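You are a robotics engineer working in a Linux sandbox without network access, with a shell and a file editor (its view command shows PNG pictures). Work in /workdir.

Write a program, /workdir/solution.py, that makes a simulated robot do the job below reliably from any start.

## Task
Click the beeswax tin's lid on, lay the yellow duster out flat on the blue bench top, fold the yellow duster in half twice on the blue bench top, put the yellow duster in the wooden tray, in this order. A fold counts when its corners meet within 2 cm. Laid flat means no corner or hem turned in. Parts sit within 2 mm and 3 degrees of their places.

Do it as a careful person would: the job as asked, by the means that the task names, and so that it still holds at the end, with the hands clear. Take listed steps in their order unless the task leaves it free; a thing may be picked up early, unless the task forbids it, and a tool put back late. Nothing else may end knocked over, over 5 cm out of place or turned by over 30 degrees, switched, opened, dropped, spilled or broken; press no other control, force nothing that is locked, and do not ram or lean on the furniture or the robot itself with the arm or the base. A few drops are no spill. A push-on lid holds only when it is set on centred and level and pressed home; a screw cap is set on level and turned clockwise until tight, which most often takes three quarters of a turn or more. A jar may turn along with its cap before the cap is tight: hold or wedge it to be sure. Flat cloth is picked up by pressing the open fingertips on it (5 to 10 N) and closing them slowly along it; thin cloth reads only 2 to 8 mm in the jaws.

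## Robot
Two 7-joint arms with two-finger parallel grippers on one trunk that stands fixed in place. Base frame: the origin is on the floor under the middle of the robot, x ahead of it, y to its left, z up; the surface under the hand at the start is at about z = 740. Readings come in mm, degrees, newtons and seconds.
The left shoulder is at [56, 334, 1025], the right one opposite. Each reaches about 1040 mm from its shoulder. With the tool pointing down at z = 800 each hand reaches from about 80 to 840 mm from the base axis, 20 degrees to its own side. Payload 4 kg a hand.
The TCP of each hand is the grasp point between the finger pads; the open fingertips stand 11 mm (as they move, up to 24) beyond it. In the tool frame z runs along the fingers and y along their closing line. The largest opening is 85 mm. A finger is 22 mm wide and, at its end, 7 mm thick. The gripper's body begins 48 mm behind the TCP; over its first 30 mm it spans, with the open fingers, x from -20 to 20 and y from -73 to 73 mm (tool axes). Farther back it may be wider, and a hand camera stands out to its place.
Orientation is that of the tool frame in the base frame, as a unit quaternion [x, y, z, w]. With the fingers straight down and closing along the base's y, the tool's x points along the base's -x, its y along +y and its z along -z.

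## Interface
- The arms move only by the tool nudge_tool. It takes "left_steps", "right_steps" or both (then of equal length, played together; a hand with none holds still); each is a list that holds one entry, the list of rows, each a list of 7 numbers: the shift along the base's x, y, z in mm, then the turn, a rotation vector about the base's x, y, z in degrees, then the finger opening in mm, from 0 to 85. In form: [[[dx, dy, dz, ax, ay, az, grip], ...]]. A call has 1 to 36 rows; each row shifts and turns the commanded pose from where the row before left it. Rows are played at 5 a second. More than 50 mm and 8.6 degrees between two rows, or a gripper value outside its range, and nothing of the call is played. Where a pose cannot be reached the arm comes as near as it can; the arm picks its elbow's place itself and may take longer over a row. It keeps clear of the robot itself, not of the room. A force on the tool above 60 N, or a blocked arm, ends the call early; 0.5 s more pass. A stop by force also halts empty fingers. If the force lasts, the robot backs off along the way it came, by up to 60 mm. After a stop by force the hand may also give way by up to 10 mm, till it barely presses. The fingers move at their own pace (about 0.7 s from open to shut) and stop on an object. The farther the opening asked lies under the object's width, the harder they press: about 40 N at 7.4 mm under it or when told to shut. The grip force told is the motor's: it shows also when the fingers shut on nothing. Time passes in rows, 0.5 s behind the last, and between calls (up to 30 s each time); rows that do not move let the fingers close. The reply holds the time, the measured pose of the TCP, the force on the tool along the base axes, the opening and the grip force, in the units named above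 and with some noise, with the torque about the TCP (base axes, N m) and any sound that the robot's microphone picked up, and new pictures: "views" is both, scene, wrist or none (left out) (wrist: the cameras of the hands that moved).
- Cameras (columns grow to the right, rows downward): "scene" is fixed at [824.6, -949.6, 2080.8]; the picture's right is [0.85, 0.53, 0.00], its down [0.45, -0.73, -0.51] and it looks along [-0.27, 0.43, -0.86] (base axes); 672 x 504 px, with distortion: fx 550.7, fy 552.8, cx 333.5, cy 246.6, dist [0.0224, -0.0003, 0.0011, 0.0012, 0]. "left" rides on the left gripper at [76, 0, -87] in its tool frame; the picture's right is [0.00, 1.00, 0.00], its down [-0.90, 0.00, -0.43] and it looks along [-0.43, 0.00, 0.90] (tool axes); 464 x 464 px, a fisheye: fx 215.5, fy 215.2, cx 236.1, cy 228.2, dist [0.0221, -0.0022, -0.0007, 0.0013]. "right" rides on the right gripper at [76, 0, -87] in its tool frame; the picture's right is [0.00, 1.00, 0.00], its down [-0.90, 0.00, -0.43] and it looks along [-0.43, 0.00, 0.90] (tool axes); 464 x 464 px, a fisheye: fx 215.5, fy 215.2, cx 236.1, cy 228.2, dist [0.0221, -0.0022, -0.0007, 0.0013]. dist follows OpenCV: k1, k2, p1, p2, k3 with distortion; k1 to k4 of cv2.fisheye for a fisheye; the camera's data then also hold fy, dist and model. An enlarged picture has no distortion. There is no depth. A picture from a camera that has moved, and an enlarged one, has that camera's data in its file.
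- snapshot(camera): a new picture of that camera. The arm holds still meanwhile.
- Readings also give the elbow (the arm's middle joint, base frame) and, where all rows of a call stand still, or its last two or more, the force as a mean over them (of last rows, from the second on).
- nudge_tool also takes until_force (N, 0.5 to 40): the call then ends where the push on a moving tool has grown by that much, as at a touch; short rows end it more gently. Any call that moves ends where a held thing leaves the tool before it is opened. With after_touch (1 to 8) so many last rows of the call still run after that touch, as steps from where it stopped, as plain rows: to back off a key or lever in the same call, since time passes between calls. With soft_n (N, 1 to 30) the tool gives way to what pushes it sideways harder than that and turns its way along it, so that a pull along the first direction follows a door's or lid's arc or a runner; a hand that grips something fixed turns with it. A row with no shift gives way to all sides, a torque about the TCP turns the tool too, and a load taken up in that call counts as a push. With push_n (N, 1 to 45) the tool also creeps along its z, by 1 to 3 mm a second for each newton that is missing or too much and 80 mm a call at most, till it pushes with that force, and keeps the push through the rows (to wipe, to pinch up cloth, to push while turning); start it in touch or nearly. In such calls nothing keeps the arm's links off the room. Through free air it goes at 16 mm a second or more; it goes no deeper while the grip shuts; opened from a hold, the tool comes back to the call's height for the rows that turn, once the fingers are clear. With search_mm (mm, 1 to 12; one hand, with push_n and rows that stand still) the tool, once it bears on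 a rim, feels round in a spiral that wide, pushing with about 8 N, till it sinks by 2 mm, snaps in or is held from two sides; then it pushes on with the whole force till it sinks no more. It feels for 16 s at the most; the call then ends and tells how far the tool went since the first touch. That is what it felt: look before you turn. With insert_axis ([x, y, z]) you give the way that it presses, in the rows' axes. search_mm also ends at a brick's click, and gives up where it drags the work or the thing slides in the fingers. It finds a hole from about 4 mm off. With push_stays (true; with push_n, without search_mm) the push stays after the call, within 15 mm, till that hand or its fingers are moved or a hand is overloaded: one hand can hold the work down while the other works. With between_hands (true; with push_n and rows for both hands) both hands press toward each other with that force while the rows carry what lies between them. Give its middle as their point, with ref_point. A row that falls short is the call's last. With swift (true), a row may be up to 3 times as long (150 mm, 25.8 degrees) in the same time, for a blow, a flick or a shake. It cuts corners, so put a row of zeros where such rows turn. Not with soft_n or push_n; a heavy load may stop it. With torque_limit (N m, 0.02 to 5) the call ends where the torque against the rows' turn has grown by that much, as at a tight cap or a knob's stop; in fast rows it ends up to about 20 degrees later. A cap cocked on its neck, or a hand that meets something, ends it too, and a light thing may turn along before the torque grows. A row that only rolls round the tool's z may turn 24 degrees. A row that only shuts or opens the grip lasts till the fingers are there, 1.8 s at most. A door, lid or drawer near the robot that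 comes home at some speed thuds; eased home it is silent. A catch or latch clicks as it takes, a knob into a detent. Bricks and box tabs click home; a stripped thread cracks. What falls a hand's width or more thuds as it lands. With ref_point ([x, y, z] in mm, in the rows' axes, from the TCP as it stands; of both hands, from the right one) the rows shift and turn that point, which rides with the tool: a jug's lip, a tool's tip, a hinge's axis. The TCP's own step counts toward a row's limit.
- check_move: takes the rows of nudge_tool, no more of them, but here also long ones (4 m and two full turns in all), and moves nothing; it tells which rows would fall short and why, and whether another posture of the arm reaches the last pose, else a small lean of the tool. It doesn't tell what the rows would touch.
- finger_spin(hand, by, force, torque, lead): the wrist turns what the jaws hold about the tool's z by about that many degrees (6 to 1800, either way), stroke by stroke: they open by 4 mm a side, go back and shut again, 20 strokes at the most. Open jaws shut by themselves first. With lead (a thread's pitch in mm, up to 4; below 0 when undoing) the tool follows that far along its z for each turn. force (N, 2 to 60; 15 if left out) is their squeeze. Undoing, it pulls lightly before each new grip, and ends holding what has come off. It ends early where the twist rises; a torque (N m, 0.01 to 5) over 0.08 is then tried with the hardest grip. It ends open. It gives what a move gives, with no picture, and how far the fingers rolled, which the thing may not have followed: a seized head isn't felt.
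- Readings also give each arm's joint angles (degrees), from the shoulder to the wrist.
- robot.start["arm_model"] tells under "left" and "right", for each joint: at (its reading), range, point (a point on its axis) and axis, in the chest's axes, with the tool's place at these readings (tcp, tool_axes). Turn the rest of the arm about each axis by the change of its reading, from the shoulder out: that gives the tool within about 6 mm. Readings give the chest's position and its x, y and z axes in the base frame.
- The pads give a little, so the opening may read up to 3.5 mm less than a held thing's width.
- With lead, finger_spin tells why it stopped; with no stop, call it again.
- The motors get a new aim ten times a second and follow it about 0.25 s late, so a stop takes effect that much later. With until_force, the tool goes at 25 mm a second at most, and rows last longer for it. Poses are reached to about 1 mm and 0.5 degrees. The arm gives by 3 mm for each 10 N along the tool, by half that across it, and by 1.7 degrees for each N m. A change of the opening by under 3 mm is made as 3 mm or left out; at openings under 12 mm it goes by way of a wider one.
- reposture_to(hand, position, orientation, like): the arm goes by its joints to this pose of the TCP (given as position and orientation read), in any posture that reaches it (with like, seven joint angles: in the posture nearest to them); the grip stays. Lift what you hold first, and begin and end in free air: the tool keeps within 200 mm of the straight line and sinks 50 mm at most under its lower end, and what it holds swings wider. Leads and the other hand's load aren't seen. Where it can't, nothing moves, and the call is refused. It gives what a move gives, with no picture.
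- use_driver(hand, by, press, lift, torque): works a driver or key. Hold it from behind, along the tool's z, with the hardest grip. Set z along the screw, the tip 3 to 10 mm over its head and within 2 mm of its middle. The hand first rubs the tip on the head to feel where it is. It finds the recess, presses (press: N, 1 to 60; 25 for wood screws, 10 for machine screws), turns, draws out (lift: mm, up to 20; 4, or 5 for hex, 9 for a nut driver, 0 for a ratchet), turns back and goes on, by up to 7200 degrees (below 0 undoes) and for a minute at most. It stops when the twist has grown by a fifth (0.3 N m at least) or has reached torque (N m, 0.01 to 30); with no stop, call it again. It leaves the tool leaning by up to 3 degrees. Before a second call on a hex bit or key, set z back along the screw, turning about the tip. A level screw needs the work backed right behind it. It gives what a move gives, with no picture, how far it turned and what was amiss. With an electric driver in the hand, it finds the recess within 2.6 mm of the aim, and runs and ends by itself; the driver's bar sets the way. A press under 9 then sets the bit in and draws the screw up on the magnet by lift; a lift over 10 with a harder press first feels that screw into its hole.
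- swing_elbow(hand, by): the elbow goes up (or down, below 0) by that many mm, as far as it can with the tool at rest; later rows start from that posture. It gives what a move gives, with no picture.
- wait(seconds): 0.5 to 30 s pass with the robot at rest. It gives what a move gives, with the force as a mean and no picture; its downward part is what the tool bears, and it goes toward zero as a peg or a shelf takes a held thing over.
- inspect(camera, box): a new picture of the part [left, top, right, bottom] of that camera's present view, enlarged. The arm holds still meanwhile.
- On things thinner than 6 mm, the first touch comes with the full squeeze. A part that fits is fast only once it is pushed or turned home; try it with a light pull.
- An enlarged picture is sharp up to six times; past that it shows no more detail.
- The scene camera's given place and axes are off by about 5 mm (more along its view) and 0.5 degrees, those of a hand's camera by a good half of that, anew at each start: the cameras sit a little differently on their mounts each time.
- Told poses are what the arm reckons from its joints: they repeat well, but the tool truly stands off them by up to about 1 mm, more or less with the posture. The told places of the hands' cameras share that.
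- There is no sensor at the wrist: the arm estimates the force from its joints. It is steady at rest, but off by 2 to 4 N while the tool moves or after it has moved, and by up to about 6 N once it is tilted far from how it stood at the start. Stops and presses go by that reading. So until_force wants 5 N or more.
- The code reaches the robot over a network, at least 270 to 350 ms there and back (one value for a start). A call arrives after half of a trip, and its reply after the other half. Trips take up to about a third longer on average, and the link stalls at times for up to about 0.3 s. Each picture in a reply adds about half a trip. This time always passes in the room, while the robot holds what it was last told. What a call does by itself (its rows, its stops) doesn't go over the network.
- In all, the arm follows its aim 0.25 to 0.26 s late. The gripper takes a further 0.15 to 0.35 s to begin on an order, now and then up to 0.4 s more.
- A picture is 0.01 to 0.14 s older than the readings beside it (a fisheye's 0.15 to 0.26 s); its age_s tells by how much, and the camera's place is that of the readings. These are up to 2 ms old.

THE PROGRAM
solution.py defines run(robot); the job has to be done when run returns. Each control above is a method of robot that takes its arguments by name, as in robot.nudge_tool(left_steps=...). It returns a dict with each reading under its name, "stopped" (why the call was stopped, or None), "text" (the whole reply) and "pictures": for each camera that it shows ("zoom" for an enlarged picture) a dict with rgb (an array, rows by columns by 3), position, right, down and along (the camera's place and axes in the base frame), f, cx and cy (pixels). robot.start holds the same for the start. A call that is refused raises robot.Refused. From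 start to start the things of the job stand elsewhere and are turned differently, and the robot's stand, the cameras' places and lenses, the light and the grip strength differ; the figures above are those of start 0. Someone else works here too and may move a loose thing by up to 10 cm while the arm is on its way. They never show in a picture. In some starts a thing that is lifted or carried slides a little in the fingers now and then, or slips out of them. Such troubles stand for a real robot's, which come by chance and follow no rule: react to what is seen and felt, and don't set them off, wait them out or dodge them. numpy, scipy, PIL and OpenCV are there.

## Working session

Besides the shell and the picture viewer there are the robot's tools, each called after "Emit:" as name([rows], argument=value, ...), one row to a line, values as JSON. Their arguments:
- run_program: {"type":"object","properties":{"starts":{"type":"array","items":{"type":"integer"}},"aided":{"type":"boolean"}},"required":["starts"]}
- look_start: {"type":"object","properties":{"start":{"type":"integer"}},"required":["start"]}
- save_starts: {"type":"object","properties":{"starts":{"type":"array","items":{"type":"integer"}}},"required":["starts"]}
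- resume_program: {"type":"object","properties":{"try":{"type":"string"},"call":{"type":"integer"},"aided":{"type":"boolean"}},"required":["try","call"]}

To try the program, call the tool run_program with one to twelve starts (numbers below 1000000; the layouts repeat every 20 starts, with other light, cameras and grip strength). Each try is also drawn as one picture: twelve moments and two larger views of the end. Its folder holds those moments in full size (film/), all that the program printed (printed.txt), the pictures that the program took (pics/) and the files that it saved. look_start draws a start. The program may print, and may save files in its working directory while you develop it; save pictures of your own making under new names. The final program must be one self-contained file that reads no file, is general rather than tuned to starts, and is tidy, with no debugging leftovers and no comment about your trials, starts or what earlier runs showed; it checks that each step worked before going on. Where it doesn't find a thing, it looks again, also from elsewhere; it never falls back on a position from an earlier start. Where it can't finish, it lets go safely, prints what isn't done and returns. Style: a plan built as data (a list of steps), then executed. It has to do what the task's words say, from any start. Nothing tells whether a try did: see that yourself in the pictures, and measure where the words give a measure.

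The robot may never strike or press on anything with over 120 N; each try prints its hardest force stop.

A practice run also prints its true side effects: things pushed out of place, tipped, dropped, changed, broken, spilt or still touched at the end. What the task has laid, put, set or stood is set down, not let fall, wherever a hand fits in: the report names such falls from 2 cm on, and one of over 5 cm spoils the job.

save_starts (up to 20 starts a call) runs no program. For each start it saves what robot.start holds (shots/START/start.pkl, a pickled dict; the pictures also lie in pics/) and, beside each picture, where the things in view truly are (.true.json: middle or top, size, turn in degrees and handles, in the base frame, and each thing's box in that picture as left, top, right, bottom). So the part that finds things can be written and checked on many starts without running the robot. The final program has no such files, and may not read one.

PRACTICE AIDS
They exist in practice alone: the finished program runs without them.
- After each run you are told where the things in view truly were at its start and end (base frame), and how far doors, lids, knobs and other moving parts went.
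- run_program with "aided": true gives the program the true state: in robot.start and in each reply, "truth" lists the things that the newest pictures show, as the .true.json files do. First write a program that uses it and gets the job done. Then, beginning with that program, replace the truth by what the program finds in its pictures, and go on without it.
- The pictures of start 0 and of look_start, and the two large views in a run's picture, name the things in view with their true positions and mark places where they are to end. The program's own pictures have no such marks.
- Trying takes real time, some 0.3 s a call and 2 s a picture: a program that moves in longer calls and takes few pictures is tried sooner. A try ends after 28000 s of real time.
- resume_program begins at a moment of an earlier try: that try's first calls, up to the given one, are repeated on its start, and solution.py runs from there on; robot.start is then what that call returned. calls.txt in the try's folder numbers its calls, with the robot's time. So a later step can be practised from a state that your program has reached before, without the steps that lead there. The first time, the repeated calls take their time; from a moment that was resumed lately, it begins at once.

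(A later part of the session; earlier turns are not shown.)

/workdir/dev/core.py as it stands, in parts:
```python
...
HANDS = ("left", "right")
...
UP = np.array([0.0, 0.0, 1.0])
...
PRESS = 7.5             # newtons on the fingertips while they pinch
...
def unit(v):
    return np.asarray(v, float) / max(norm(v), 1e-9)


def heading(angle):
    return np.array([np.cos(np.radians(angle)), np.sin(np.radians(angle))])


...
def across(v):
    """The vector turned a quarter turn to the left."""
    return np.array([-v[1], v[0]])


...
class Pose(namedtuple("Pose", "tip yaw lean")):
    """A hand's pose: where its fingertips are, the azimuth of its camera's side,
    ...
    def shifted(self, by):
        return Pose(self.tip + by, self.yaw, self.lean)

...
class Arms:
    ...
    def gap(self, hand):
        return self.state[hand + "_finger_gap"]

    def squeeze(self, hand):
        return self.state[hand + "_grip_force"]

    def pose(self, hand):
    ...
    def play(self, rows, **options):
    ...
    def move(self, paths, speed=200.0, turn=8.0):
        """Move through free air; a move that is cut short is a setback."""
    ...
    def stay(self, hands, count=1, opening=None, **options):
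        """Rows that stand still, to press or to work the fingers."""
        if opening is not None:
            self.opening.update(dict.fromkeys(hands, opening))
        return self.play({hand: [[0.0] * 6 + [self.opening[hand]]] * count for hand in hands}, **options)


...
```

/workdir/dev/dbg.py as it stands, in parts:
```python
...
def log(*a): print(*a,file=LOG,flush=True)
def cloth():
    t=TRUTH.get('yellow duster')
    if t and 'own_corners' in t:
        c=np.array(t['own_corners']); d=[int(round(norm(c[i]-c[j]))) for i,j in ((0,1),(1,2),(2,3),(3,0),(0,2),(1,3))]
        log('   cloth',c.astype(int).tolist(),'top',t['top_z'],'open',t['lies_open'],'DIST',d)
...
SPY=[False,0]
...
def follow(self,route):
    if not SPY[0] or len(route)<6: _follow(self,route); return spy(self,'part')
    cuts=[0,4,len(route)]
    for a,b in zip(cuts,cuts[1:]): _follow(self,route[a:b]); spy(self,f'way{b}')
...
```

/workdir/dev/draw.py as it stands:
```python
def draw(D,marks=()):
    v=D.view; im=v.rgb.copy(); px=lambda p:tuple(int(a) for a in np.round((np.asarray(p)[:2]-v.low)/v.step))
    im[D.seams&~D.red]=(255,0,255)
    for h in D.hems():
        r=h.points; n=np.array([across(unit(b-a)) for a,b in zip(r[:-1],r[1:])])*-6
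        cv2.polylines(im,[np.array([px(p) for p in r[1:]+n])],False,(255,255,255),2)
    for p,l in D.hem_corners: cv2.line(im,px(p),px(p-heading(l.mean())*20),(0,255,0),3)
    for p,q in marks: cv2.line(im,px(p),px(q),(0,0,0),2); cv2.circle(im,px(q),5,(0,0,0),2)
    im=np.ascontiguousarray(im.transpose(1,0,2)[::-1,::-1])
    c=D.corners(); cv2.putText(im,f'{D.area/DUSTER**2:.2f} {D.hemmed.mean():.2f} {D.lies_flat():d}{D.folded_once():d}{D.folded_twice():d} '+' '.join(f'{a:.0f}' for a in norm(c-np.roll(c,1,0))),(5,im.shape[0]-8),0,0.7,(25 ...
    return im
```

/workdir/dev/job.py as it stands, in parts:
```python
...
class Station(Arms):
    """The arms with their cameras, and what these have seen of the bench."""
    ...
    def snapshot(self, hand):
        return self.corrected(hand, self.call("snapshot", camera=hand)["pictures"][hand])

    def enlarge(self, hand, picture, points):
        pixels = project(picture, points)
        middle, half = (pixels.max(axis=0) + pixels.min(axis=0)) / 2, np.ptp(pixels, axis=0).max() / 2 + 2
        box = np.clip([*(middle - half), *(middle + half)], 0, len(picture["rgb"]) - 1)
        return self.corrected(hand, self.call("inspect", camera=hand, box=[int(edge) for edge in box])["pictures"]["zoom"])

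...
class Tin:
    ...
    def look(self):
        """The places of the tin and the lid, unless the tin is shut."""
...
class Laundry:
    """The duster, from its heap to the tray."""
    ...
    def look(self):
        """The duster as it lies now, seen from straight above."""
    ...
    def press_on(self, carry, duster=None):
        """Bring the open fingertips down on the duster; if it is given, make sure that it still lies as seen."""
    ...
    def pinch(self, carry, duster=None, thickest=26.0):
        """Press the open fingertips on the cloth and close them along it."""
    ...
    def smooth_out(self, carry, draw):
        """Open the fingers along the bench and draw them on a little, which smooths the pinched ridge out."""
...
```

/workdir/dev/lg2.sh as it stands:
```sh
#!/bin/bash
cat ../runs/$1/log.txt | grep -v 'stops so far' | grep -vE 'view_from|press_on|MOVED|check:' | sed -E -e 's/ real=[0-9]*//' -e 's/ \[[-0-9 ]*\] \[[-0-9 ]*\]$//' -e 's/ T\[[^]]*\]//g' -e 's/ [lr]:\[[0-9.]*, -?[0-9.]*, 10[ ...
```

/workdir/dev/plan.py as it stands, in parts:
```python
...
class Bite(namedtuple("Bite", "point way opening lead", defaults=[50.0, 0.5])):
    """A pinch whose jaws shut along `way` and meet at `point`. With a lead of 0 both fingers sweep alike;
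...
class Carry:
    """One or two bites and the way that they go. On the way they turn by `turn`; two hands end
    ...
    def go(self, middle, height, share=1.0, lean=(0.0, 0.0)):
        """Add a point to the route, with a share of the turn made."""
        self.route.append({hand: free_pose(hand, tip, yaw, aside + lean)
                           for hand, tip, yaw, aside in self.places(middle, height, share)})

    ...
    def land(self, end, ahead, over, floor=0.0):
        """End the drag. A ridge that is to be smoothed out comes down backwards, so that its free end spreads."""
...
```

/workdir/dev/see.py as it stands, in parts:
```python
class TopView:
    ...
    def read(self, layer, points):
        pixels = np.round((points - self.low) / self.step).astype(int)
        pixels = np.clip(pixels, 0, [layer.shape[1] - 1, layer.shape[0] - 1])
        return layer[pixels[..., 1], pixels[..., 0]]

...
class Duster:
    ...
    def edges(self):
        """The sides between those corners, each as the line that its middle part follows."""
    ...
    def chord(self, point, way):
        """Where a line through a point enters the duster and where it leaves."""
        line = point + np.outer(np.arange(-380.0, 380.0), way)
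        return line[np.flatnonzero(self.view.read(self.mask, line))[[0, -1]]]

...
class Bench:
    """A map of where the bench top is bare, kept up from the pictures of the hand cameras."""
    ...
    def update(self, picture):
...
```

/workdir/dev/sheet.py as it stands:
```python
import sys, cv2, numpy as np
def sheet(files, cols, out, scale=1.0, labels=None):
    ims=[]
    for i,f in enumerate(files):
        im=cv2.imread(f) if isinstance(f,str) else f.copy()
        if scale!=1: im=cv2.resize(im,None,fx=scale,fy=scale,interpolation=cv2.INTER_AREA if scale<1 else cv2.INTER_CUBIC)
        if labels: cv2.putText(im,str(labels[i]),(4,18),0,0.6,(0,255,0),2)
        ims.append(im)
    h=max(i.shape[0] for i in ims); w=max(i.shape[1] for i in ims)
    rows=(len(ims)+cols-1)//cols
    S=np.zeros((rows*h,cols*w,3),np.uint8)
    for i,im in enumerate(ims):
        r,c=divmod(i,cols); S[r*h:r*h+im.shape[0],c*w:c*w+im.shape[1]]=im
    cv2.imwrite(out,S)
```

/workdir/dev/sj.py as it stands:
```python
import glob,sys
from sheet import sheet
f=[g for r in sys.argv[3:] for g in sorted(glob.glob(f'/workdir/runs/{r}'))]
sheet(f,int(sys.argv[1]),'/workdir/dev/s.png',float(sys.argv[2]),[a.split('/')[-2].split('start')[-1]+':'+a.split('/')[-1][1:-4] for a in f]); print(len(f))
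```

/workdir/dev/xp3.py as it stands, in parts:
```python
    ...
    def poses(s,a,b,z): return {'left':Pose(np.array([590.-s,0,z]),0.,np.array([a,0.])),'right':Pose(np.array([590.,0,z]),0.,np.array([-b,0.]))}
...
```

```bash
cd /workdir/dev; ./lg2.sh 038_start7 200; cat ../runs/038_start7/printed.txt; python3 sj.py 4 0.6 "038_start7/x*.jpg"
```

```text
front 338.0
   SEEN x001_look #9 area 1.06 hemmed 1.00 flaps [] flat 1 once 0 twice 0 [330.3 336.7 337.9 337.6] [ 382.2 -154.9  718.8 -145.2  699.9  192.2  362.8  174.8]
   cloth [[384, -153, 748], [714, -145, 745], [700, 188, 741], [367, 171, 748]] top 749.0 open 1.0 DIST [330, 333, 334, 324, 465, 469]
   CARRY over True turn -4 width 0 left bite [531.4 160.4] az -176 yaw -86 lean [ 0. -0.] -> [520.  116.5 754. ] yaw -90; right bite [ 549.5 -132. ] az -176 yaw 94 lean [-0.  0.] -> [ 520.  -176.5  75
[pinch] t=224.3 #16 l:[532.2, 159.9, 765.8] F[-1.1, -0.4, 7.9] g3.6/2.8 r:[550.0, -131.3, 765.3] F[-2.4, 1.0, 7.8] g4.8/3.9
[pinch] t=226.2 #17 l:[532.1, 159.9, 766.3] F[-0.6, -0.7, 1.7] g4.8/0.0 r:[549.8, -131.2, 765.8] F[-0.4, 0.6, -0.9] g5.1/0.4
[pinch] t=227.9 #18 l:[531.3, 160.4, 765.9] F[0.0, -1.1, 4.3] g2.7/20.5 r:[550.3, -131.8, 765.4] F[-1.0, 1.8, 1.6] g3.6/20.7
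[follow] t=233.8 #19 l:[529.6, 117.3, 775.1] F[0.0, -1.5, 2.0] g2.4/20.6 r:[528.3, -177.4, 773.1] F[-1.3, -1.1, -1.1] g3.6/21.0
[tip_over] t=235.4 #20 l:[528.8, 117.1, 775.1] F[0.2, -1.0, 1.2] g22.8/0.0 r:[527.9, -177.6, 773.0] F[-0.8, -1.0, -0.9] g23.7/0.0
[tip_over] t=237.6 #21 l:[560.0, 117.0, 856.1] F[-0.6, -1.1, -0.8] g22.5/0.1 r:[559.5, -177.3, 855.0] F[-0.3, 0.7, -1.3] g23.7/0.1
   SPY end
   cloth [[389, -191, 743], [387, -197, 741], [387, 137, 741], [391, 133, 750]] top 767.0 open 0.49 DIST [7, 334, 11, 324, 328, 330]
   SEEN x002_look #28 area 0.52 hemmed 0.68 flaps [] flat 0 once 1 twice 0 [334.8 149.4 337.3 169.7] [ 390.6 -197.8  539.9 -199.9  556.9  136.9  387.2  137. ]
   cloth [[389, -191, 743], [387, -197, 741], [387, 137, 741], [391, 133, 750]] top 767.0 open 0.49 DIST [7, 334, 11, 324, 328, 330]
   CARRY over True turn -90 width 0 left bite [416.7 -29.3] az 90 yaw -0 lean [ 0. -0.] -> [520.   -6.5 754. ] yaw -90; right bite [523.7 -29.8] az 90 yaw -0 lean [-30.    0.1] -> [ 520.  -113.5  759.
[pinch] t=260.3 #35 l:[418.4, -30.8, 766.3] F[0.2, 0.5, 7.9] g3.6/20.8 r:[535.4, -29.4, 767.0] F[-0.4, -2.4, 9.1] g3.9/21.3
   SPY pinch
   cloth [[389, -159, 743], [388, -167, 741], [391, 102, 741], [396, 97, 751]] top 775.0 open 0.38 DIST [8, 269, 12, 256, 261, 264]
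[follow] t=264.7 #37 l:[416.3, -6.0, 939.1] F[-1.2, -3.7, 1.0] g3.6/21.1 r:[416.9, -124.2, 939.3] F[1.7, 2.4, -1.4] g3.6/20.8
   SPY way4
   cloth [[397, 26, 789], [414, 7, 763], [419, 28, 778], [447, 21, 789]] top 947.0 open 0.07 DIST [36, 26, 31, 50, 25, 44]
[follow] t=269.1 #39 l:[529.0, -5.7, 775.0] F[1.4, -2.8, 2.7] g3.6/21.5 r:[528.8, -124.3, 778.0] F[0.0, 2.0, 0.2] g3.6/21.0
   SPY way9
   cloth [[393, 28, 747], [370, 10, 741], [389, 28, 744], [398, 28, 742]] top 782.0 open 0.23 DIST [30, 26, 9, 7, 5, 33]
[tip_over] t=271.1 #41 l:[529.0, -5.4, 774.5] F[0.7, -1.1, 0.5] g23.7/0.1 r:[527.9, -125.5, 777.9] F[0.2, -0.3, -0.5] g23.7/0.0
[tip_over] t=273.8 #42 l:[564.1, 11.8, 849.5] F[1.1, 21.5, -8.0] g23.7/0.0 r:[564.5, -128.1, 868.1] F[-2.3, -23.2, 6.1] g23.7/0.0
[tip_over] t=274.8 #43 l:[564.1, 12.3, 849.8] F[0.5, -3.7, 0.7] g23.7/0.0 r:[564.8, -128.6, 868.9] F[-0.8, 0.1, -1.5] g23.7/0.0
     > left hand out of reach, approached as far as the arm can: row 1 (row 1: the arm would meet the other arm; short by 5.0 mm and 2.0 degrees)
     > right hand out of reach, approached as far as the arm can: row 1 (row 1: the arm would meet the other arm; short by 4.0 mm and 2.0 degrees)
     > stopped in row 1 (left hand): the arm was blocked (hand on the other arm); the commanded pose is now the measured one
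Traceback (most recent call last):
  File "solution.py", line 1398, in run
    c=L.first_possible(second_folds(D,st.bench)); L.pinch(c,D); L.follow(c.route); L.tip_over(c); spy(L,'end')
                                                                                   ~~~~~~~~~~^^^
  File "solution.py", line 1191, in tip_over
    station.move({hand: [pose.shifted(np.r_[carry.ahead * 34, 10]), free_pose(hand, pose.tip + np.r_[carry.ahead * 40, 80], pose.yaw)]
    ~~~~~~~~~~~~^^^^^^^^^^^^^^^^^^^^^^^^^^^^^^^^^^^^^^^^^^^^^^^^^^^^^^^^^^^^^^^^^^^^^^^^^^^^^^^^^^^^^^^^^^^^^^^^^^^^^^^^^^^^^^^^^^^^^^
  File "solution.py", line 236, in move
    raise Setback(reply["stopped"] or "an arm fell short of its goal")
<run_path>.Setback: stopped in row 1 (left hand): the arm was blocked (hand on the other arm); the commanded pose is now the measured one
4
```

View /workdir/dev/s.png

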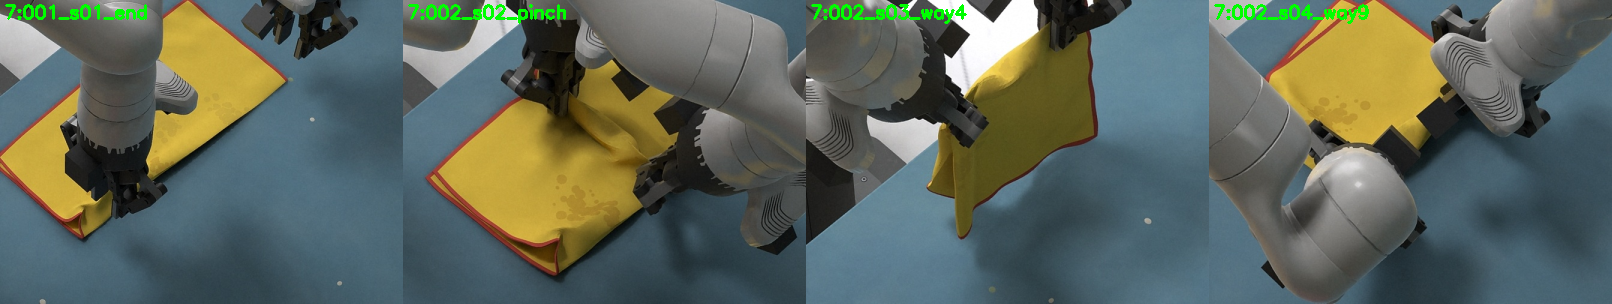

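```bash
cd /workdir/runs
for r in 024_start7 028_start7 029_start7 032_start7 033_start7; do echo == $r; grep -h -E "^\[(pinch|follow|press_on|run)|CARRY|^\[" $r/log.txt | sed -E 's/ T\[[^]]*\]//g; s/\[ *-?[0-9]+( +-?[0-9]+)+\]//g; s/real=[0-9]+//' | cut -c1-210 | sed -n 1,22p; done 2>&1 | cut -c1-200 | grep -v -E "view_from" | head -90
```

```text
== 024_start7
[resumed] t=244.7 #1  l:[351.5, 300.0, 1032.8] F[0.3, -2.3, -0.1] g85.2/0.0 r:[349.6, -298.9, 1032.4] F[-1.5, 0.7, -1.2] g85.2/0.1  
[look] t=249.3 #5  l:[399.6, 478.9, 1053.4] F[0.1, -0.5, 0.4] g85.2/0.0 r:[473.5, -85.7, 1064.6] F[-1.3, 0.3, -0.7] g85.2/0.1  
[gpinch] t=255.0 #11  l:[399.4, 480.9, 1052.6] F[1.0, -0.9, -0.3] g85.2/0.0 r:[543.2, 0.0, 778.7] F[-0.7, 0.5, -1.1] g80.1/0.0  
[gpinch] t=256.3 #12  l:[399.5, 480.8, 1052.7] F[1.0, -0.8, -0.3] g85.2/0.1 r:[543.1, -0.6, 765.0] F[-0.4, 0.8, 0.1] g80.1/0.1  
[gpinch] t=258.1 #13  l:[399.4, 480.8, 1052.8] F[1.3, -0.9, -0.2] g85.2/0.0 r:[544.0, -0.2, 754.3] F[-2.0, -0.3, 5.7] g80.7/1.4  
[gpinch] t=263.8 #14  l:[399.3, 480.8, 1052.8] F[0.7, -0.6, -0.3] g85.2/0.1 r:[545.4, -0.8, 766.0] F[-1.1, -2.1, 6.6] g4.5/20.6  
[follow] t=268.8 #18  l:[399.5, 480.8, 1052.6] F[-0.1, 0.1, 1.3] g85.2/0.1 r:[291.4, -0.2, 938.3] F[-0.7, -0.3, -0.3] g4.5/21.2  
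[follow] t=274.0 #21  l:[399.5, 480.8, 1052.7] F[0.7, -0.2, 1.1] g85.2/0.0 r:[560.7, -0.6, 773.4] F[-1.6, 0.1, 0.0] g4.5/20.7  
[gfold2] t=276.2 #23  l:[399.5, 480.8, 1052.7] F[0.8, -0.3, 1.0] g85.2/0.1 r:[560.2, -0.2, 774.0] F[-1.4, 0.3, 0.0] g34.5/0.1  
[gfold2] t=278.2 #24  l:[399.5, 480.8, 1052.7] F[0.2, -0.2, 1.1] g85.2/0.0 r:[611.0, -0.4, 864.0] F[0.4, -1.0, -2.2] g34.5/0.0  
[look] t=280.8 #25  l:[400.4, 480.2, 1052.5] F[0.3, -0.6, 0.8] g85.2/0.1 r:[461.3, -36.0, 1063.5] F[0.4, -1.3, 0.0] g85.2/0.2  
[gpinch] t=284.9 #29  l:[399.5, 479.3, 1052.8] F[0.3, -1.5, 0.3] g85.2/0.1 r:[570.4, 8.1, 783.0] F[-1.5, -0.3, -0.8] g70.5/0.1  
[gpinch] t=286.1 #30  l:[399.6, 479.3, 1052.8] F[0.5, -1.5, 0.3] g85.2/0.0 r:[571.0, 6.7, 769.5] F[-1.9, -0.2, -0.9] g70.5/0.1  
[gpinch] t=288.0 #31  l:[399.4, 479.3, 1052.9] F[0.3, -1.6, 0.5] g85.2/0.0 r:[570.9, 6.4, 758.0] F[-1.6, -0.3, 7.3] g71.7/2.4  
[gpinch] t=290.6 #32  l:[399.4, 479.3, 1052.9] F[0.5, -1.5, 0.1] g85.2/0.0 r:[536.6, 7.4, 761.6] F[-2.1, 0.3, 8.7] g40.8/1.6  
[gpinch] t=292.4 #33  l:[399.5, 479.3, 1052.9] F[0.3, -1.7, 0.2] g85.2/0.0 r:[537.0, 6.6, 767.0] F[0.0, -0.6, 5.4] g9.3/20.9  
[follow] t=298.1 #38  l:[399.7, 479.1, 1052.8] F[0.3, -1.9, -0.3] g85.2/0.1 r:[493.2, -296.0, 881.5] F[-0.5, 0.6, -2.0] g7.5/19.0  
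[follow] t=300.7 #40  l:[399.5, 479.3, 1052.8] F[0.5, -2.0, -0.4] g85.2/0.1 r:[491.9, -399.6, 827.7] F[-0.9, 0.0, 0.5] g7.5/19.1  
[follow] t=303.2 #42  l:[399.6, 479.3, 1052.8] F[0.2, -2.2, -0.8] g85.2/0.1 r:[489.0, -482.5, 778.4] F[-0.1, 0.5, -0.6] g7.5/18.8  
[gtray] t=305.2 #44  l:[399.6, 479.3, 1052.8] F[0.0, -2.4, -0.8] g85.2/0.1 r:[489.1, -482.0, 778.9] F[0.0, 0.3, -0.7] g36.9/0.0  
[gtray] t=307.3 #45  l:[399.6, 479.3, 1052.8] F[-1.0, -1.8, -1.2] g85.2/0.1 r:[488.3, -521.1, 869.3] F[-0.1, -0.4, -1.7] g36.9/0.1  
[gtray] t=310.1 #46  l:[399.6, 479.3, 1052.9] F[1.3, -2.5, -2.3] g85.2/0.0 r:[433.7, -444.3, 1062.9] F[-1.1, 0.4, -0.9] g84.9/0.1  
== 028_start7
   CARRY over True turn -89 width 115 left bite [483.4  -2.7] az 89 yaw -1 lean [30.  -0.7] -> [520.   -2.5 752.2] yaw -90; right bite [600.3  -5.6] az 89 yaw -1 lean [-14.    0.3] -> [ 520.  -117.5  
[press_on] t=255.0 #11  l:[471.4, -3.6, 796.4] F[-0.7, -0.6, 2.4] g78.3/0.1 r:[606.4, -6.2, 797.4] F[-0.1, 0.0, -1.5] g78.0/0.1  
[press_on] t=258.7 #14  l:[472.2, -3.1, 761.0] F[-0.4, -1.2, 3.0] g78.3/0.0 r:[605.0, -5.6, 759.6] F[-0.5, -0.1, 1.0] g78.0/0.1  
[press_on] t=260.6 #15  l:[474.6, -3.2, 758.6] F[-1.5, -2.5, 6.2] g79.2/1.4 r:[604.1, -4.4, 755.9] F[-1.0, -2.5, 6.9] g79.5/2.4  
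[pinch] t=267.4 #16  l:[472.7, -3.1, 767.6] F[1.1, -0.6, 9.9] g6.9/12.1 r:[607.0, -5.4, 766.8] F[-0.5, -1.4, 7.9] g6.9/9.6  
[follow] t=272.0 #18  l:[412.4, 6.3, 936.6] F[0.7, -1.5, 0.1] g4.8/20.6 r:[412.6, -126.6, 934.2] F[0.7, 0.3, -2.2] g3.9/3.4  
[follow] t=275.4 #20  l:[361.8, 6.3, 808.4] F[-0.5, -0.8, -1.3] g4.8/21.0 r:[362.7, -126.4, 807.6] F[-0.2, 0.6, -1.1] g3.9/3.7  
[follow] t=278.0 #22  l:[521.0, 5.5, 776.0] F[-0.7, -1.3, 6.3] g5.7/20.8 r:[520.3, -125.5, 775.1] F[-0.1, -0.6, 3.2] g4.8/5.4  
[tip_over] t=281.1 #24  l:[522.5, 4.9, 777.6] F[-0.9, -1.5, 0.7] g33.6/0.1 r:[519.6, -125.7, 774.1] F[0.7, -0.5, -0.4] g32.4/0.0  
[tip_over] t=283.7 #25  l:[566.1, 6.2, 859.6] F[-0.2, -1.6, 0.7] g33.6/0.0 r:[565.0, -126.0, 859.3] F[0.0, 0.9, -1.1] g32.4/0.0  
   CARRY over True turn -90 width 0 right bite [521.5 -64. ] az 180 yaw 90 lean [-4.5  0. ] -> [ 496. -506.  756.] yaw 0;
[press_on] t=296.8 #33  l:[399.4, 482.3, 1052.9] F[-0.5, -2.3, -0.2] g85.2/0.1 r:[549.1, -64.1, 801.3] F[-0.2, -0.2, -0.7] g52.5/0.1  
[press_on] t=299.8 #35  l:[399.5, 482.2, 1052.8] F[-0.4, -2.2, -0.2] g85.2/0.0 r:[548.6, -64.8, 765.3] F[-0.6, 1.2, 0.5] g51.9/0.1  
[press_on] t=301.6 #36  l:[399.3, 482.1, 1052.8] F[-0.3, -2.5, -0.2] g85.2/0.1 r:[549.8, -64.6, 761.4] F[-1.3, -0.9, 7.1] g53.1/1.8  
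[pinch] t=303.6 #37  l:[399.4, 482.2, 1052.8] F[-0.4, -2.0, -0.3] g85.2/0.1 r:[525.4, -63.3, 766.3] F[2.7, 0.3, 6.8] g3.3/20.8  
[follow] t=308.8 #39  l:[399.4, 482.2, 1052.8] F[-0.5, -3.1, -0.3] g85.2/0.0 r:[493.8, -289.7, 940.7] F[-0.8, 0.4, -2.1] g3.3/21.0  
[follow] t=311.9 #42  l:[399.5, 482.2, 1052.7] F[-0.3, -2.5, -0.8] g85.2/0.1 r:[495.9, -358.7, 902.7] F[0.1, 0.9, -1.1] g3.3/21.0  
[follow] t=314.6 #44  l:[399.5, 482.2, 1052.7] F[0.0, -2.2, -0.7] g85.2/0.1 r:[495.5, -506.2, 779.5] F[-0.9, -0.1, -0.5] g3.3/20.8  
[tip_over] t=317.0 #46  l:[399.5, 482.2, 1052.8] F[-0.1, -2.2, -0.7] g85.2/0.0 r:[495.3, -505.8, 779.5] F[-0.7, -0.9, -1.3] g31.2/0.1  
== 029_start7
   CARRY over True turn -89 width 115 left bite [481.   -2.4] az 89 yaw -1 lean [30.  -0.7] -> [520.   -2.5 752.2] yaw -90; right bite [597.9  -5.1] az 89 yaw -1 lean [-14.    0.3] -> [ 520.  -117.5  
[press_on] t=254.8 #11  l:[468.9, -3.9, 796.8] F[1.4, -0.8, 0.8] g78.3/0.1 r:[603.6, -6.4, 797.1] F[0.3, -0.3, -1.1] g78.0/0.1  
[press_on] t=258.5 #14  l:[469.9, -2.2, 760.1] F[-0.4, -1.5, 2.7] g78.3/0.1 r:[602.6, -4.7, 760.2] F[-1.4, -0.5, 1.7] g78.0/0.0  
[press_on] t=260.4 #15  l:[471.6, -1.9, 758.8] F[-1.4, -2.0, 7.0] g79.2/1.7 r:[601.9, -4.6, 756.0] F[-1.1, -1.7, 7.8] g79.5/2.8  
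[pinch] t=267.3 #16  l:[470.3, -2.0, 767.4] F[0.6, -0.3, 9.8] g3.3/20.7 r:[605.1, -3.6, 767.4] F[-1.8, -0.9, 8.7] g6.0/7.0  
[pinch] t=269.4 #17  l:[468.7, -1.7, 767.8] F[1.3, -2.3, 5.8] g3.3/20.6 r:[604.8, -4.1, 767.7] F[-1.6, -0.2, 2.2] g3.3/20.7  
[follow] t=277.0 #19  l:[519.9, 5.2, 773.9] F[-2.5, -1.2, 6.3] g3.9/20.9 r:[520.0, -127.3, 771.2] F[-1.8, 0.3, 1.3] g3.3/20.8  
[tip_over] t=280.1 #21  l:[520.7, 4.1, 774.1] F[-2.4, -1.1, 0.7] g31.5/0.0 r:[519.7, -127.3, 770.4] F[-0.7, 0.1, -0.1] g31.2/0.1  
[tip_over] t=282.0 #22  l:[563.3, 6.3, 857.1] F[-0.9, -1.5, 0.9] g31.5/0.0 r:[564.6, -127.2, 856.8] F[-0.4, -0.7, -1.9] g31.2/0.1  
   CARRY over False turn -4 width 0 right bite [ 526.4 -108.4] az 139 yaw 49 lean [0. 0.] -> [ 545.3 -508.3  752. ] yaw 45;
[press_on] t=294.6 #30  l:[399.8, 480.7, 1053.0] F[1.1, -1.9, 1.1] g85.2/0.2 r:[549.7, -127.9, 797.6] F[-0.7, 0.0, -0.2] g60.0/0.0  
[press_on] t=297.6 #32  l:[399.8, 480.7, 1053.2] F[1.0, -1.8, 1.2] g85.2/0.1 r:[548.9, -128.0, 762.4] F[-1.9, -0.5, 2.1] g60.0/0.2  
[press_on] t=299.5 #33  l:[399.7, 480.7, 1053.2] F[1.1, -1.7, 1.2] g85.2/0.0 r:[549.0, -127.5, 761.1] F[-3.4, -0.8, 7.4] g61.2/2.1  
[pinch] t=302.4 #34  l:[399.6, 480.7, 1053.2] F[0.6, -1.9, 0.4] g85.2/0.0 r:[527.5, -106.4, 766.9] F[-1.2, -0.4, 10.9] g3.9/21.0  
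[follow] t=307.0 #36  l:[399.8, 480.7, 1053.1] F[-0.2, -1.8, 0.1] g85.2/0.0 r:[345.4, -312.6, 997.3] F[0.1, 0.4, -1.0] g3.6/20.6  
[follow] t=310.2 #39  l:[399.8, 480.6, 1053.2] F[0.9, -1.1, -1.2] g85.2/0.0 r:[394.5, -356.8, 938.8] F[-1.0, -0.4, -1.2] g3.6/20.8  
[follow] t=312.4 #41  l:[399.8, 480.7, 1053.2] F[-0.5, -0.6, -1.1] g85.2/0.1 r:[454.4, -416.3, 843.3] F[-1.1, 1.3, -1.3] g3.6/20.9  
[follow] t=315.0 #43  l:[399.7, 480.8, 1053.2] F[-1.8, -0.1, -1.1] g85.2/0.0 r:[545.0, -508.8, 776.4] F[-1.3, -0.2, 1.5] g3.9/20.7  
[smooth_out] t=317.0 #45  l:[399.8, 480.7, 1053.1] F[-1.6, -0.1, -1.2] g85.2/0.1 r:[545.0, -509.0, 773.9] F[-0.4, -0.6, 2.6] g3.9/21.2  
== 032_start7
   CARRY over True turn -89 width 0 left bite [505.9  -3. ] az 89 yaw -1 lean [30.  -0.7] -> [520.  -11.  753.7] yaw -90; right bite [603.9  -5.2] az 89 yaw -1 lean [ 0. -0.] -> [ 520. -109.  748.] ya
[press_on] t=254.6 #11  l:[493.8, -4.5, 797.1] F[0.1, 0.1, 1.0] g78.3/0.1 r:[604.0, -4.3, 795.8] F[-0.4, 0.0, -1.3] g78.0/0.1  
[press_on] t=258.5 #14  l:[494.8, -2.9, 760.5] F[-0.4, -1.9, 1.5] g78.3/0.0 r:[604.0, -5.0, 757.7] F[-1.1, -0.5, -0.2] g78.0/0.2  
[press_on] t=260.3 #15  l:[497.2, -2.8, 758.1] F[-1.6, -2.0, 6.0] g78.9/1.7 r:[604.9, -3.5, 754.8] F[-2.4, -1.2, 7.4] g79.2/2.7  
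[pinch] t=265.4 #16  l:[496.9, -3.9, 766.8] F[2.0, -2.5, 10.0] g6.0/15.3 r:[605.4, -4.3, 765.8] F[-2.1, -1.1, 7.3] g3.3/20.4  
[follow] t=273.0 #18  l:[518.0, 0.9, 771.2] F[-4.0, -3.2, 8.4] g3.6/20.4 r:[519.9, -107.6, 767.1] F[-2.1, 1.3, 6.1] g3.6/20.7  
[run] t=276.6 #20  l:[518.1, 0.8, 772.3] F[-0.9, -2.2, 0.6] g31.5/0.0 r:[521.2, -107.1, 767.6] F[-1.4, 0.3, -0.4] g31.2/0.0  
[run] t=277.9 #21  l:[517.3, 1.7, 837.6] F[-0.2, -1.4, -0.2] g31.5/0.0 r:[518.0, -109.4, 835.0] F[0.8, 0.4, -1.5] g31.2/0.0  
[side] t=282.3 #23  l:[519.4, 106.7, 783.6] F[-0.9, -2.7, 0.0] g85.2/0.0 r:[518.6, -109.3, 834.4] F[1.0, -0.3, -1.4] g31.2/0.1  
[run] t=287.4 #26  l:[517.4, 1.2, 771.2] F[-1.1, -0.5, 2.2] g31.5/0.9 r:[520.0, -108.1, 767.5] F[-0.4, 0.6, -1.0] g31.2/0.2  
[run] t=290.1 #27  l:[563.3, 0.8, 857.1] F[-0.9, -1.5, -0.9] g31.5/0.1 r:[564.6, -107.9, 852.6] F[-1.6, 0.7, -1.3] g31.2/0.0  
[side] t=294.5 #29  l:[517.2, 106.1, 783.4] F[-3.6, -0.9, -0.2] g84.9/0.1 r:[564.7, -107.9, 852.7] F[-1.8, 0.7, -1.0] g31.2/0.1  
[run] t=298.0 #32  l:[516.9, 106.2, 783.7] F[-3.2, -0.9, -0.2] g84.9/0.0 r:[541.9, -44.7, 768.0] F[-0.5, 0.1, -1.0] g60.3/0.0  
[run] t=301.3 #35  l:[516.9, 106.3, 783.6] F[-3.3, -1.0, -0.2] g84.9/0.1 r:[515.3, -44.5, 774.8] F[0.6, -0.8, 0.1] g3.9/7.5  
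[run] t=303.6 #38  l:[517.0, 106.2, 783.6] F[-3.5, -0.9, -0.3] g84.9/0.1 r:[514.1, -44.3, 835.4] F[-0.7, -0.1, -2.9] g3.9/6.9  
[run] t=307.4 #41  l:[400.4, 480.7, 1053.0] F[0.1, -1.8, -1.0] g84.9/0.0 r:[514.3, -44.1, 835.1] F[-0.5, -0.3, -1.8] g3.9/6.9  
[follow] t=311.0 #42  l:[400.4, 480.2, 1052.8] F[0.9, -1.5, -1.5] g84.9/0.1 r:[496.5, -295.2, 909.8] F[-1.6, -0.3, -1.8] g3.9/7.4  
[follow] t=313.6 #44  l:[400.4, 480.3, 1052.7] F[1.0, -1.9, -1.0] g84.9/0.0 r:[495.3, -359.4, 897.8] F[-0.7, 0.8, -1.5] g3.9/7.2  
[follow] t=316.4 #46  l:[400.5, 480.2, 1052.7] F[0.9, -2.6, -0.9] g84.9/0.0 r:[492.3, -512.5, 779.4] F[-0.2, -0.3, 0.5] g3.9/7.4  
[tip_over] t=318.4 #48  l:[400.4, 480.2, 1052.8] F[1.2, -2.2, -0.9] g84.9/0.1 r:[492.0, -512.0, 778.3] F[-0.3, -0.3, -0.4] g32.1/0.0  
[tip_over] t=321.0 #49  l:[400.4, 480.2, 1052.7] F[0.6, -1.7, -0.7] g84.9/0.1 r:[491.1, -557.1, 864.2] F[-0.2, -0.4, -1.1] g32.1/0.0  
== 033_start7
   CARRY over True turn -4 width 0 left bite [531.6 159.7] az -176 yaw -86 lean [ 0. -0.] -> [580. 116. 748.] yaw -90; right bite [ 549.5 -131.8] az -176 yaw 94 lean [-0.  0.] -> [ 580. -176.  748.] y
[press_on] t=212.3 #11  l:[532.0, 160.2, 794.1] F[0.0, -1.2, 1.8] g78.0/0.0 r:[549.3, -131.6, 795.4] F[-0.5, 0.2, -1.7] g78.0/0.1  
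[press_on] t=216.0 #14  l:[532.0, 159.4, 758.3] F[-0.6, -0.9, 2.5] g78.0/0.1 r:[548.9, -131.9, 757.6] F[-0.5, 0.3, -0.7] g78.0/0.1  
[press_on] t=217.9 #15  l:[532.5, 159.3, 755.0] F[-0.2, -1.6, 6.6] g78.3/1.3 r:[550.1, -131.7, 754.0] F[-1.5, -0.9, 8.1] g80.1/2.8  
```

```bash
cd /workdir/dev
grep -h -E "^\[(pinch|follow)" ../runs/033_start7/log.txt | sed -E 's/ T\[[^]]*\]//g; s/\[ *-?[0-9]+( +-?[0-9]+)+\]//g; s/real=[0-9]+//' | cut -c1-200
cat > xp2.py <<'E'
def side(L,x,y):
    st=L.station; st.opening['left']=85.
    p=Pose(np.array([x,y+85,768.]),90.,np.array([0,-48.]))
    st.move({'left':[p.shifted(UP*70),p]},300,16)
    LAST['pic']=st.snapshot('left')
def peek(L,x,y,tag):
    st=L.station
    z=st.enlarge('left',LAST['pic'],np.array([[x-48,y,740],[x+48,y,740],[x,y,812.]]))
    SPY[1]+=1; g=f"{st.gap('right')}_{st.squeeze('right'):.0f}"; cv2.imwrite(f"x_s{SPY[1]:02d}_{tag}_{g}.jpg",z['rgb'][::-1,::-1,::-1]); log('   PEEK',tag,g); cloth()
def shut(st,to,push=PRESS,n=6):
    st.opening['right']=to
    st.play({'right':[[0,0,0.1*(-1)**i,0,0,0,to] for i in range(n)]},push_n=push)
def run(robot):
    st=Station(robot); L=Laundry(st); R=['right']
    st.bench=Bench([st.snapshot(h) for h in HANDS]); st.bench.tin=np.array([493.,283.])
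    st.camera_error={'left':np.array([1.7,-.6,0])}
    L.place=np.array([545.,0]); D=L.look()
    e=sorted(D.edges(),key=lambda e:e.inward[1]); way=unit(e[-1].inward-e[0].inward); a,b=D.chord((e[0].middle+e[-1].middle)/2,across(way))
    c=Carry({'left':Bite(a+across(way)*24,way,78.,0.),'right':Bite(b-across(way)*24,way,78.,0.)},0); LAST['carry']=c
    L.pinch(c); o=c.origin
    for dy,h in ((0,100),(0,180),(60,180),(-40,110),(-130,45)): c.go(o+[0,dy],h)
    c.land(o+[0,-190],heading(-90),True); L.follow(c.route)
    st.opening.update({h:st.gap(h)+20 for h in HANDS}); st.stay(HANDS)
    st.move({h:[st.pose(h).shifted(np.array([0,-34,10.])),st.pose(h).shifted(np.array([0,-40,90.]))] for h in HANDS},[80,200])
    L.place=o+[0,-140]; D=L.look()
    e=min(D.edges(),key=lambda e:e.inward[1])
    for tag,dx,op,lean in (('staged',0,78.,0),('wide',-83,84.,0),('gentle',83,78.,0),('double',0,78.,0),('lean',-83,78.,30)):
        p=e.middle+across(e.inward)*dx+e.inward*(34+lean/3); x,y=p[0],p[1]+32
        c=Carry({'right':Bite(p,across(e.inward),op,0.)},0)
        if lean: q=c.poses['right']; c.poses['right']=Pose(q.tip+UP*6,q.yaw,np.array([0,lean*1.]))
        L.press_on(c); side(L,x,y)
        if tag=='staged':
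            for g in (40.,20.,11.): shut(st,g,n=4); peek(L,x,y,tag)
        if tag=='double':
            shut(st,12.); peek(L,x,y,tag); st.play({'right':[[0,0,9,0,0,0,12.]]}); st.opening['right']=78.; st.play({'right':[[0,0,-2,0,0,0,78.]]*3}); st.stay(R,6,push_n=PRESS); peek(L,x,y,tag)
        shut(st,7. if tag=='gentle' else 0.); peek(L,x,y,tag)
        if tag!='gentle' and st.squeeze('right')<15:
            st.stay(R,1,max(st.gap('right')+.5,4.)); st.opening['right']=0.; st.play({'right':[[0,0,b,0,0,0,0] for b in (3,0,0,0)]}); peek(L,x,y,tag+'sq')
        P=st.pose('right'); st.move({'right':[P.shifted(UP*35)]},100); st.stay(R,3); peek(L,x,y,tag+'up')
        st.move({'right':[P.shifted(UP*4)]},100); L.smooth_out(c,0.)
E
./mk.sh core.py see.py plan.py job.py draw.py dbg.py xp2.py; python3 -c "import ast;ast.parse(open('../solution.py').read())"
```

```text
[pinch] t=224.8 #16  l:[532.7, 157.9, 765.6] F[0.9, -3.0, 8.4] g3.3/4.9 r:[549.7, -131.0, 765.4] F[-1.8, 0.2, 7.5] g4.5/6.2  
[pinch] t=226.5 #17  l:[532.2, 158.4, 765.8] F[1.2, -3.0, 2.7] g3.3/4.5 r:[549.5, -131.3, 765.6] F[-0.5, 1.0, 1.2] g3.9/6.3  
[pinch] t=228.0 #18  l:[531.4, 158.8, 765.9] F[1.6, -3.4, 3.2] g3.9/0.0 r:[549.6, -131.4, 765.5] F[-1.0, 0.7, 3.4] g4.8/0.7  
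[pinch] t=229.4 #19  l:[531.4, 158.7, 765.8] F[1.3, -3.0, 3.2] g2.7/21.1 r:[549.6, -131.4, 765.5] F[-1.0, 0.6, 2.0] g3.6/20.8  
[follow] t=245.7 #27  l:[579.7, 116.1, 770.5] F[0.7, -3.2, 2.8] g2.7/16.6 r:[580.1, -176.0, 771.4] F[-1.1, 0.2, -0.1] g3.6/18.0  
[pinch] t=278.4 #48  l:[489.6, -34.6, 768.5] F[1.3, -3.3, 10.1] g4.5/20.9 r:[598.1, -30.8, 765.8] F[-1.0, 2.3, 7.1] g3.9/20.3  
[follow] t=292.3 #54  l:[518.5, 15.0, 774.3] F[-3.2, -5.3, 7.0] g4.8/20.5 r:[521.1, -109.7, 767.3] F[-2.9, 4.1, 1.2] g3.9/20.7  
[pinch] t=325.4 #73  l:[399.9, 479.9, 1053.0] F[-0.3, -2.1, -0.4] g85.2/0.1 r:[533.6, -89.6, 766.6] F[0.3, -1.3, 10.5] g3.6/21.6  
[follow] t=330.3 #75  l:[400.2, 479.8, 1052.9] F[-1.3, -1.9, 0.2] g85.2/0.1 r:[346.3, -312.4, 998.1] F[-0.4, 0.5, -0.9] g3.3/20.8  
[follow] t=334.3 #78  l:[400.2, 479.8, 1052.8] F[-1.1, -1.2, 0.2] g85.2/0.2 r:[394.6, -357.5, 940.1] F[-0.4, 0.9, -1.2] g3.3/20.4  
[follow] t=337.1 #80  l:[400.2, 479.8, 1052.8] F[-1.4, -2.4, -0.8] g85.2/0.0 r:[455.2, -419.2, 842.4] F[-0.3, -0.1, -1.7] g3.3/21.1  
[follow] t=340.6 #82  l:[400.2, 479.8, 1052.8] F[-0.8, -3.0, -0.9] g85.2/0.0 r:[546.1, -508.8, 775.8] F[-1.7, -0.2, -0.4] g3.3/21.2  
```

Emit:
resume_program(try="020_start7", call=101, aided=true)

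```text
start 7: the program ran to its end; ended at 399 s after 106 calls; force stops 0; side effects: none; picture: runs/039_start7/film.png
truly, at the start (base frame, mm): beeswax tin middle [493.0, 283.0, 754.0], turned -9.0 degrees; beeswax lid middle [410.0, 443.0, 745.0], turned 58.0 degrees; yellow duster middle [425.0, -65.0, 759.0], its own corners [[462.0, -10.0, 741.0], [544.0, -85.0, 741.0], [397.0, -27.0, 789.0], [397.0, 20.0, 741.0]], 22% lying open; blue bench top top [628.0, -10.0, 740.0], turned -90.0 degrees; duster tray top [491.0, -460.0, 745.0], turned -91.0 degrees; pink t-shirt middle [798.0, 425.0, 776.0], its own corners (two of the hem, then the upper outer ends) [[728.0, 423.0, 746.0], [789.0, 424.0, 746.0], [828.0, 329.0, 745.0], [741.0, 506.0, 749.0]], the middle of its top edge [883.0, 427.0, 747.0], 19% lying open; wash basket middle [793.0, 420.0, 777.0], turned -90.0 degrees
truly, at the end (base frame, mm): beeswax tin middle [493.0, 283.0, 754.0], turned -9.0 degrees; beeswax lid middle [410.0, 443.0, 745.0], turned 58.0 degrees; yellow duster middle [545.0, -111.0, 749.0], its own corners [[454.0, -28.0, 741.0], [671.0, -31.0, 743.0], [657.0, -16.0, 744.0], [469.0, -37.0, 745.0]], 34% lying open; blue bench top top [628.0, -10.0, 740.0], turned -90.0 degrees; duster tray top [491.0, -460.0, 745.0], turned -91.0 degrees; wooden tray middle [491.0, -460.0, 755.0], turned -91.0 degrees; folded pink t-shirt middle [755.0, -435.0, 771.0], turned -89.0 degrees; folded pink t-shirt middle [765.0, -431.0, 750.0], turned -91.0 degrees
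```

```bash
cd /workdir/dev; grep -E "PEEK|cloth|>" ../runs/039_start7/log.txt | cut -c1-170; cat ../runs/039_start7/printed.txt; python3 sj.py 5 0.8 "039_start7/x*.jpg"
```

```text
   cloth [[384, -153, 748], [714, -145, 745], [700, 188, 741], [367, 171, 748]] top 749.0 open 1.0 DIST [330, 333, 334, 324, 465, 469]
     > left hand out of reach, approached as far as the arm can: row 1 (row 1: joint 4 at its end (1 is at the shoulder); short by 8.0 mm and 2.0 degrees)
   cloth [[386, -73, 741], [719, -89, 741], [721, -87, 743], [388, -68, 750]] top 760.0 open 0.46 DIST [333, 3, 334, 10, 335, 332]
   PEEK staged 41.1_3
   cloth [[408, -62, 741], [699, -70, 741], [700, -69, 743], [410, -56, 750]] top 772.0 open 0.42 DIST [291, 2, 290, 11, 292, 289]
   PEEK staged 18.3_2
   cloth [[423, -52, 741], [685, -59, 741], [685, -57, 743], [426, -48, 750]] top 773.0 open 0.41 DIST [262, 3, 259, 10, 262, 259]
   PEEK staged 9.9_3
   cloth [[425, -51, 741], [685, -59, 741], [681, -55, 742], [429, -46, 750]] top 776.0 open 0.41 DIST [260, 6, 252, 11, 256, 256]
   PEEK staged 3.9_21
   cloth [[426, -50, 741], [684, -58, 741], [678, -52, 742], [433, -46, 750]] top 776.0 open 0.41 DIST [258, 9, 245, 12, 252, 251]
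   PEEK stagedup 3.9_21
   cloth [[434, -47, 741], [675, -50, 741], [668, -45, 743], [443, -43, 751]] top 806.0 open 0.4 DIST [241, 9, 225, 14, 234, 232]
   PEEK wide 3.9_20
   cloth [[447, -53, 741], [698, -53, 741], [693, -44, 743], [445, -55, 744]] top 779.0 open 0.39 DIST [251, 10, 248, 4, 246, 253]
   PEEK wideup 3.6_21
   cloth [[460, -50, 752], [697, -53, 741], [689, -40, 742], [450, -54, 757]] top 810.0 open 0.39 DIST [237, 15, 240, 12, 229, 248]
   PEEK gentle 8.4_10
   cloth [[434, -38, 741], [669, -54, 741], [684, -66, 765], [438, -41, 751]] top 776.0 open 0.38 DIST [236, 31, 248, 11, 253, 232]
   PEEK gentleup 4.5_1
   cloth [[434, -39, 741], [652, -52, 752], [671, -62, 751], [438, -41, 751]] top 801.0 open 0.37 DIST [219, 21, 234, 11, 238, 214]
   PEEK double 12.3_3
   cloth [[450, -33, 741], [678, -31, 743], [666, -17, 746], [468, -35, 754]] top 781.0 open 0.37 DIST [228, 19, 199, 22, 217, 210]
   PEEK double 79.5_3
   cloth [[431, -34, 741], [678, -30, 743], [667, -18, 741], [453, -36, 749]] top 783.0 open 0.4 DIST [247, 16, 215, 23, 237, 225]
   PEEK double 4.5_21
   cloth [[470, -27, 741], [654, -28, 743], [640, -15, 744], [490, -34, 756]] top 801.0 open 0.32 DIST [184, 19, 152, 26, 170, 165]
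   PEEK doubleup 3.6_21
   cloth [[469, -29, 741], [646, -30, 743], [631, -16, 744], [494, -40, 744]] top 830.0 open 0.3 DIST [177, 21, 139, 27, 163, 152]
   PEEK lean 8.4_17
   cloth [[435, -48, 749], [667, -31, 743], [653, -16, 744], [448, -54, 757]] top 782.0 open 0.33 DIST [233, 21, 209, 16, 220, 221]
   PEEK leanup 6.0_13
   cloth [[429, -57, 767], [671, -31, 743], [657, -16, 744], [442, -62, 789]] top 806.0 open 0.33 DIST [245, 21, 224, 26, 233, 236]
15
```

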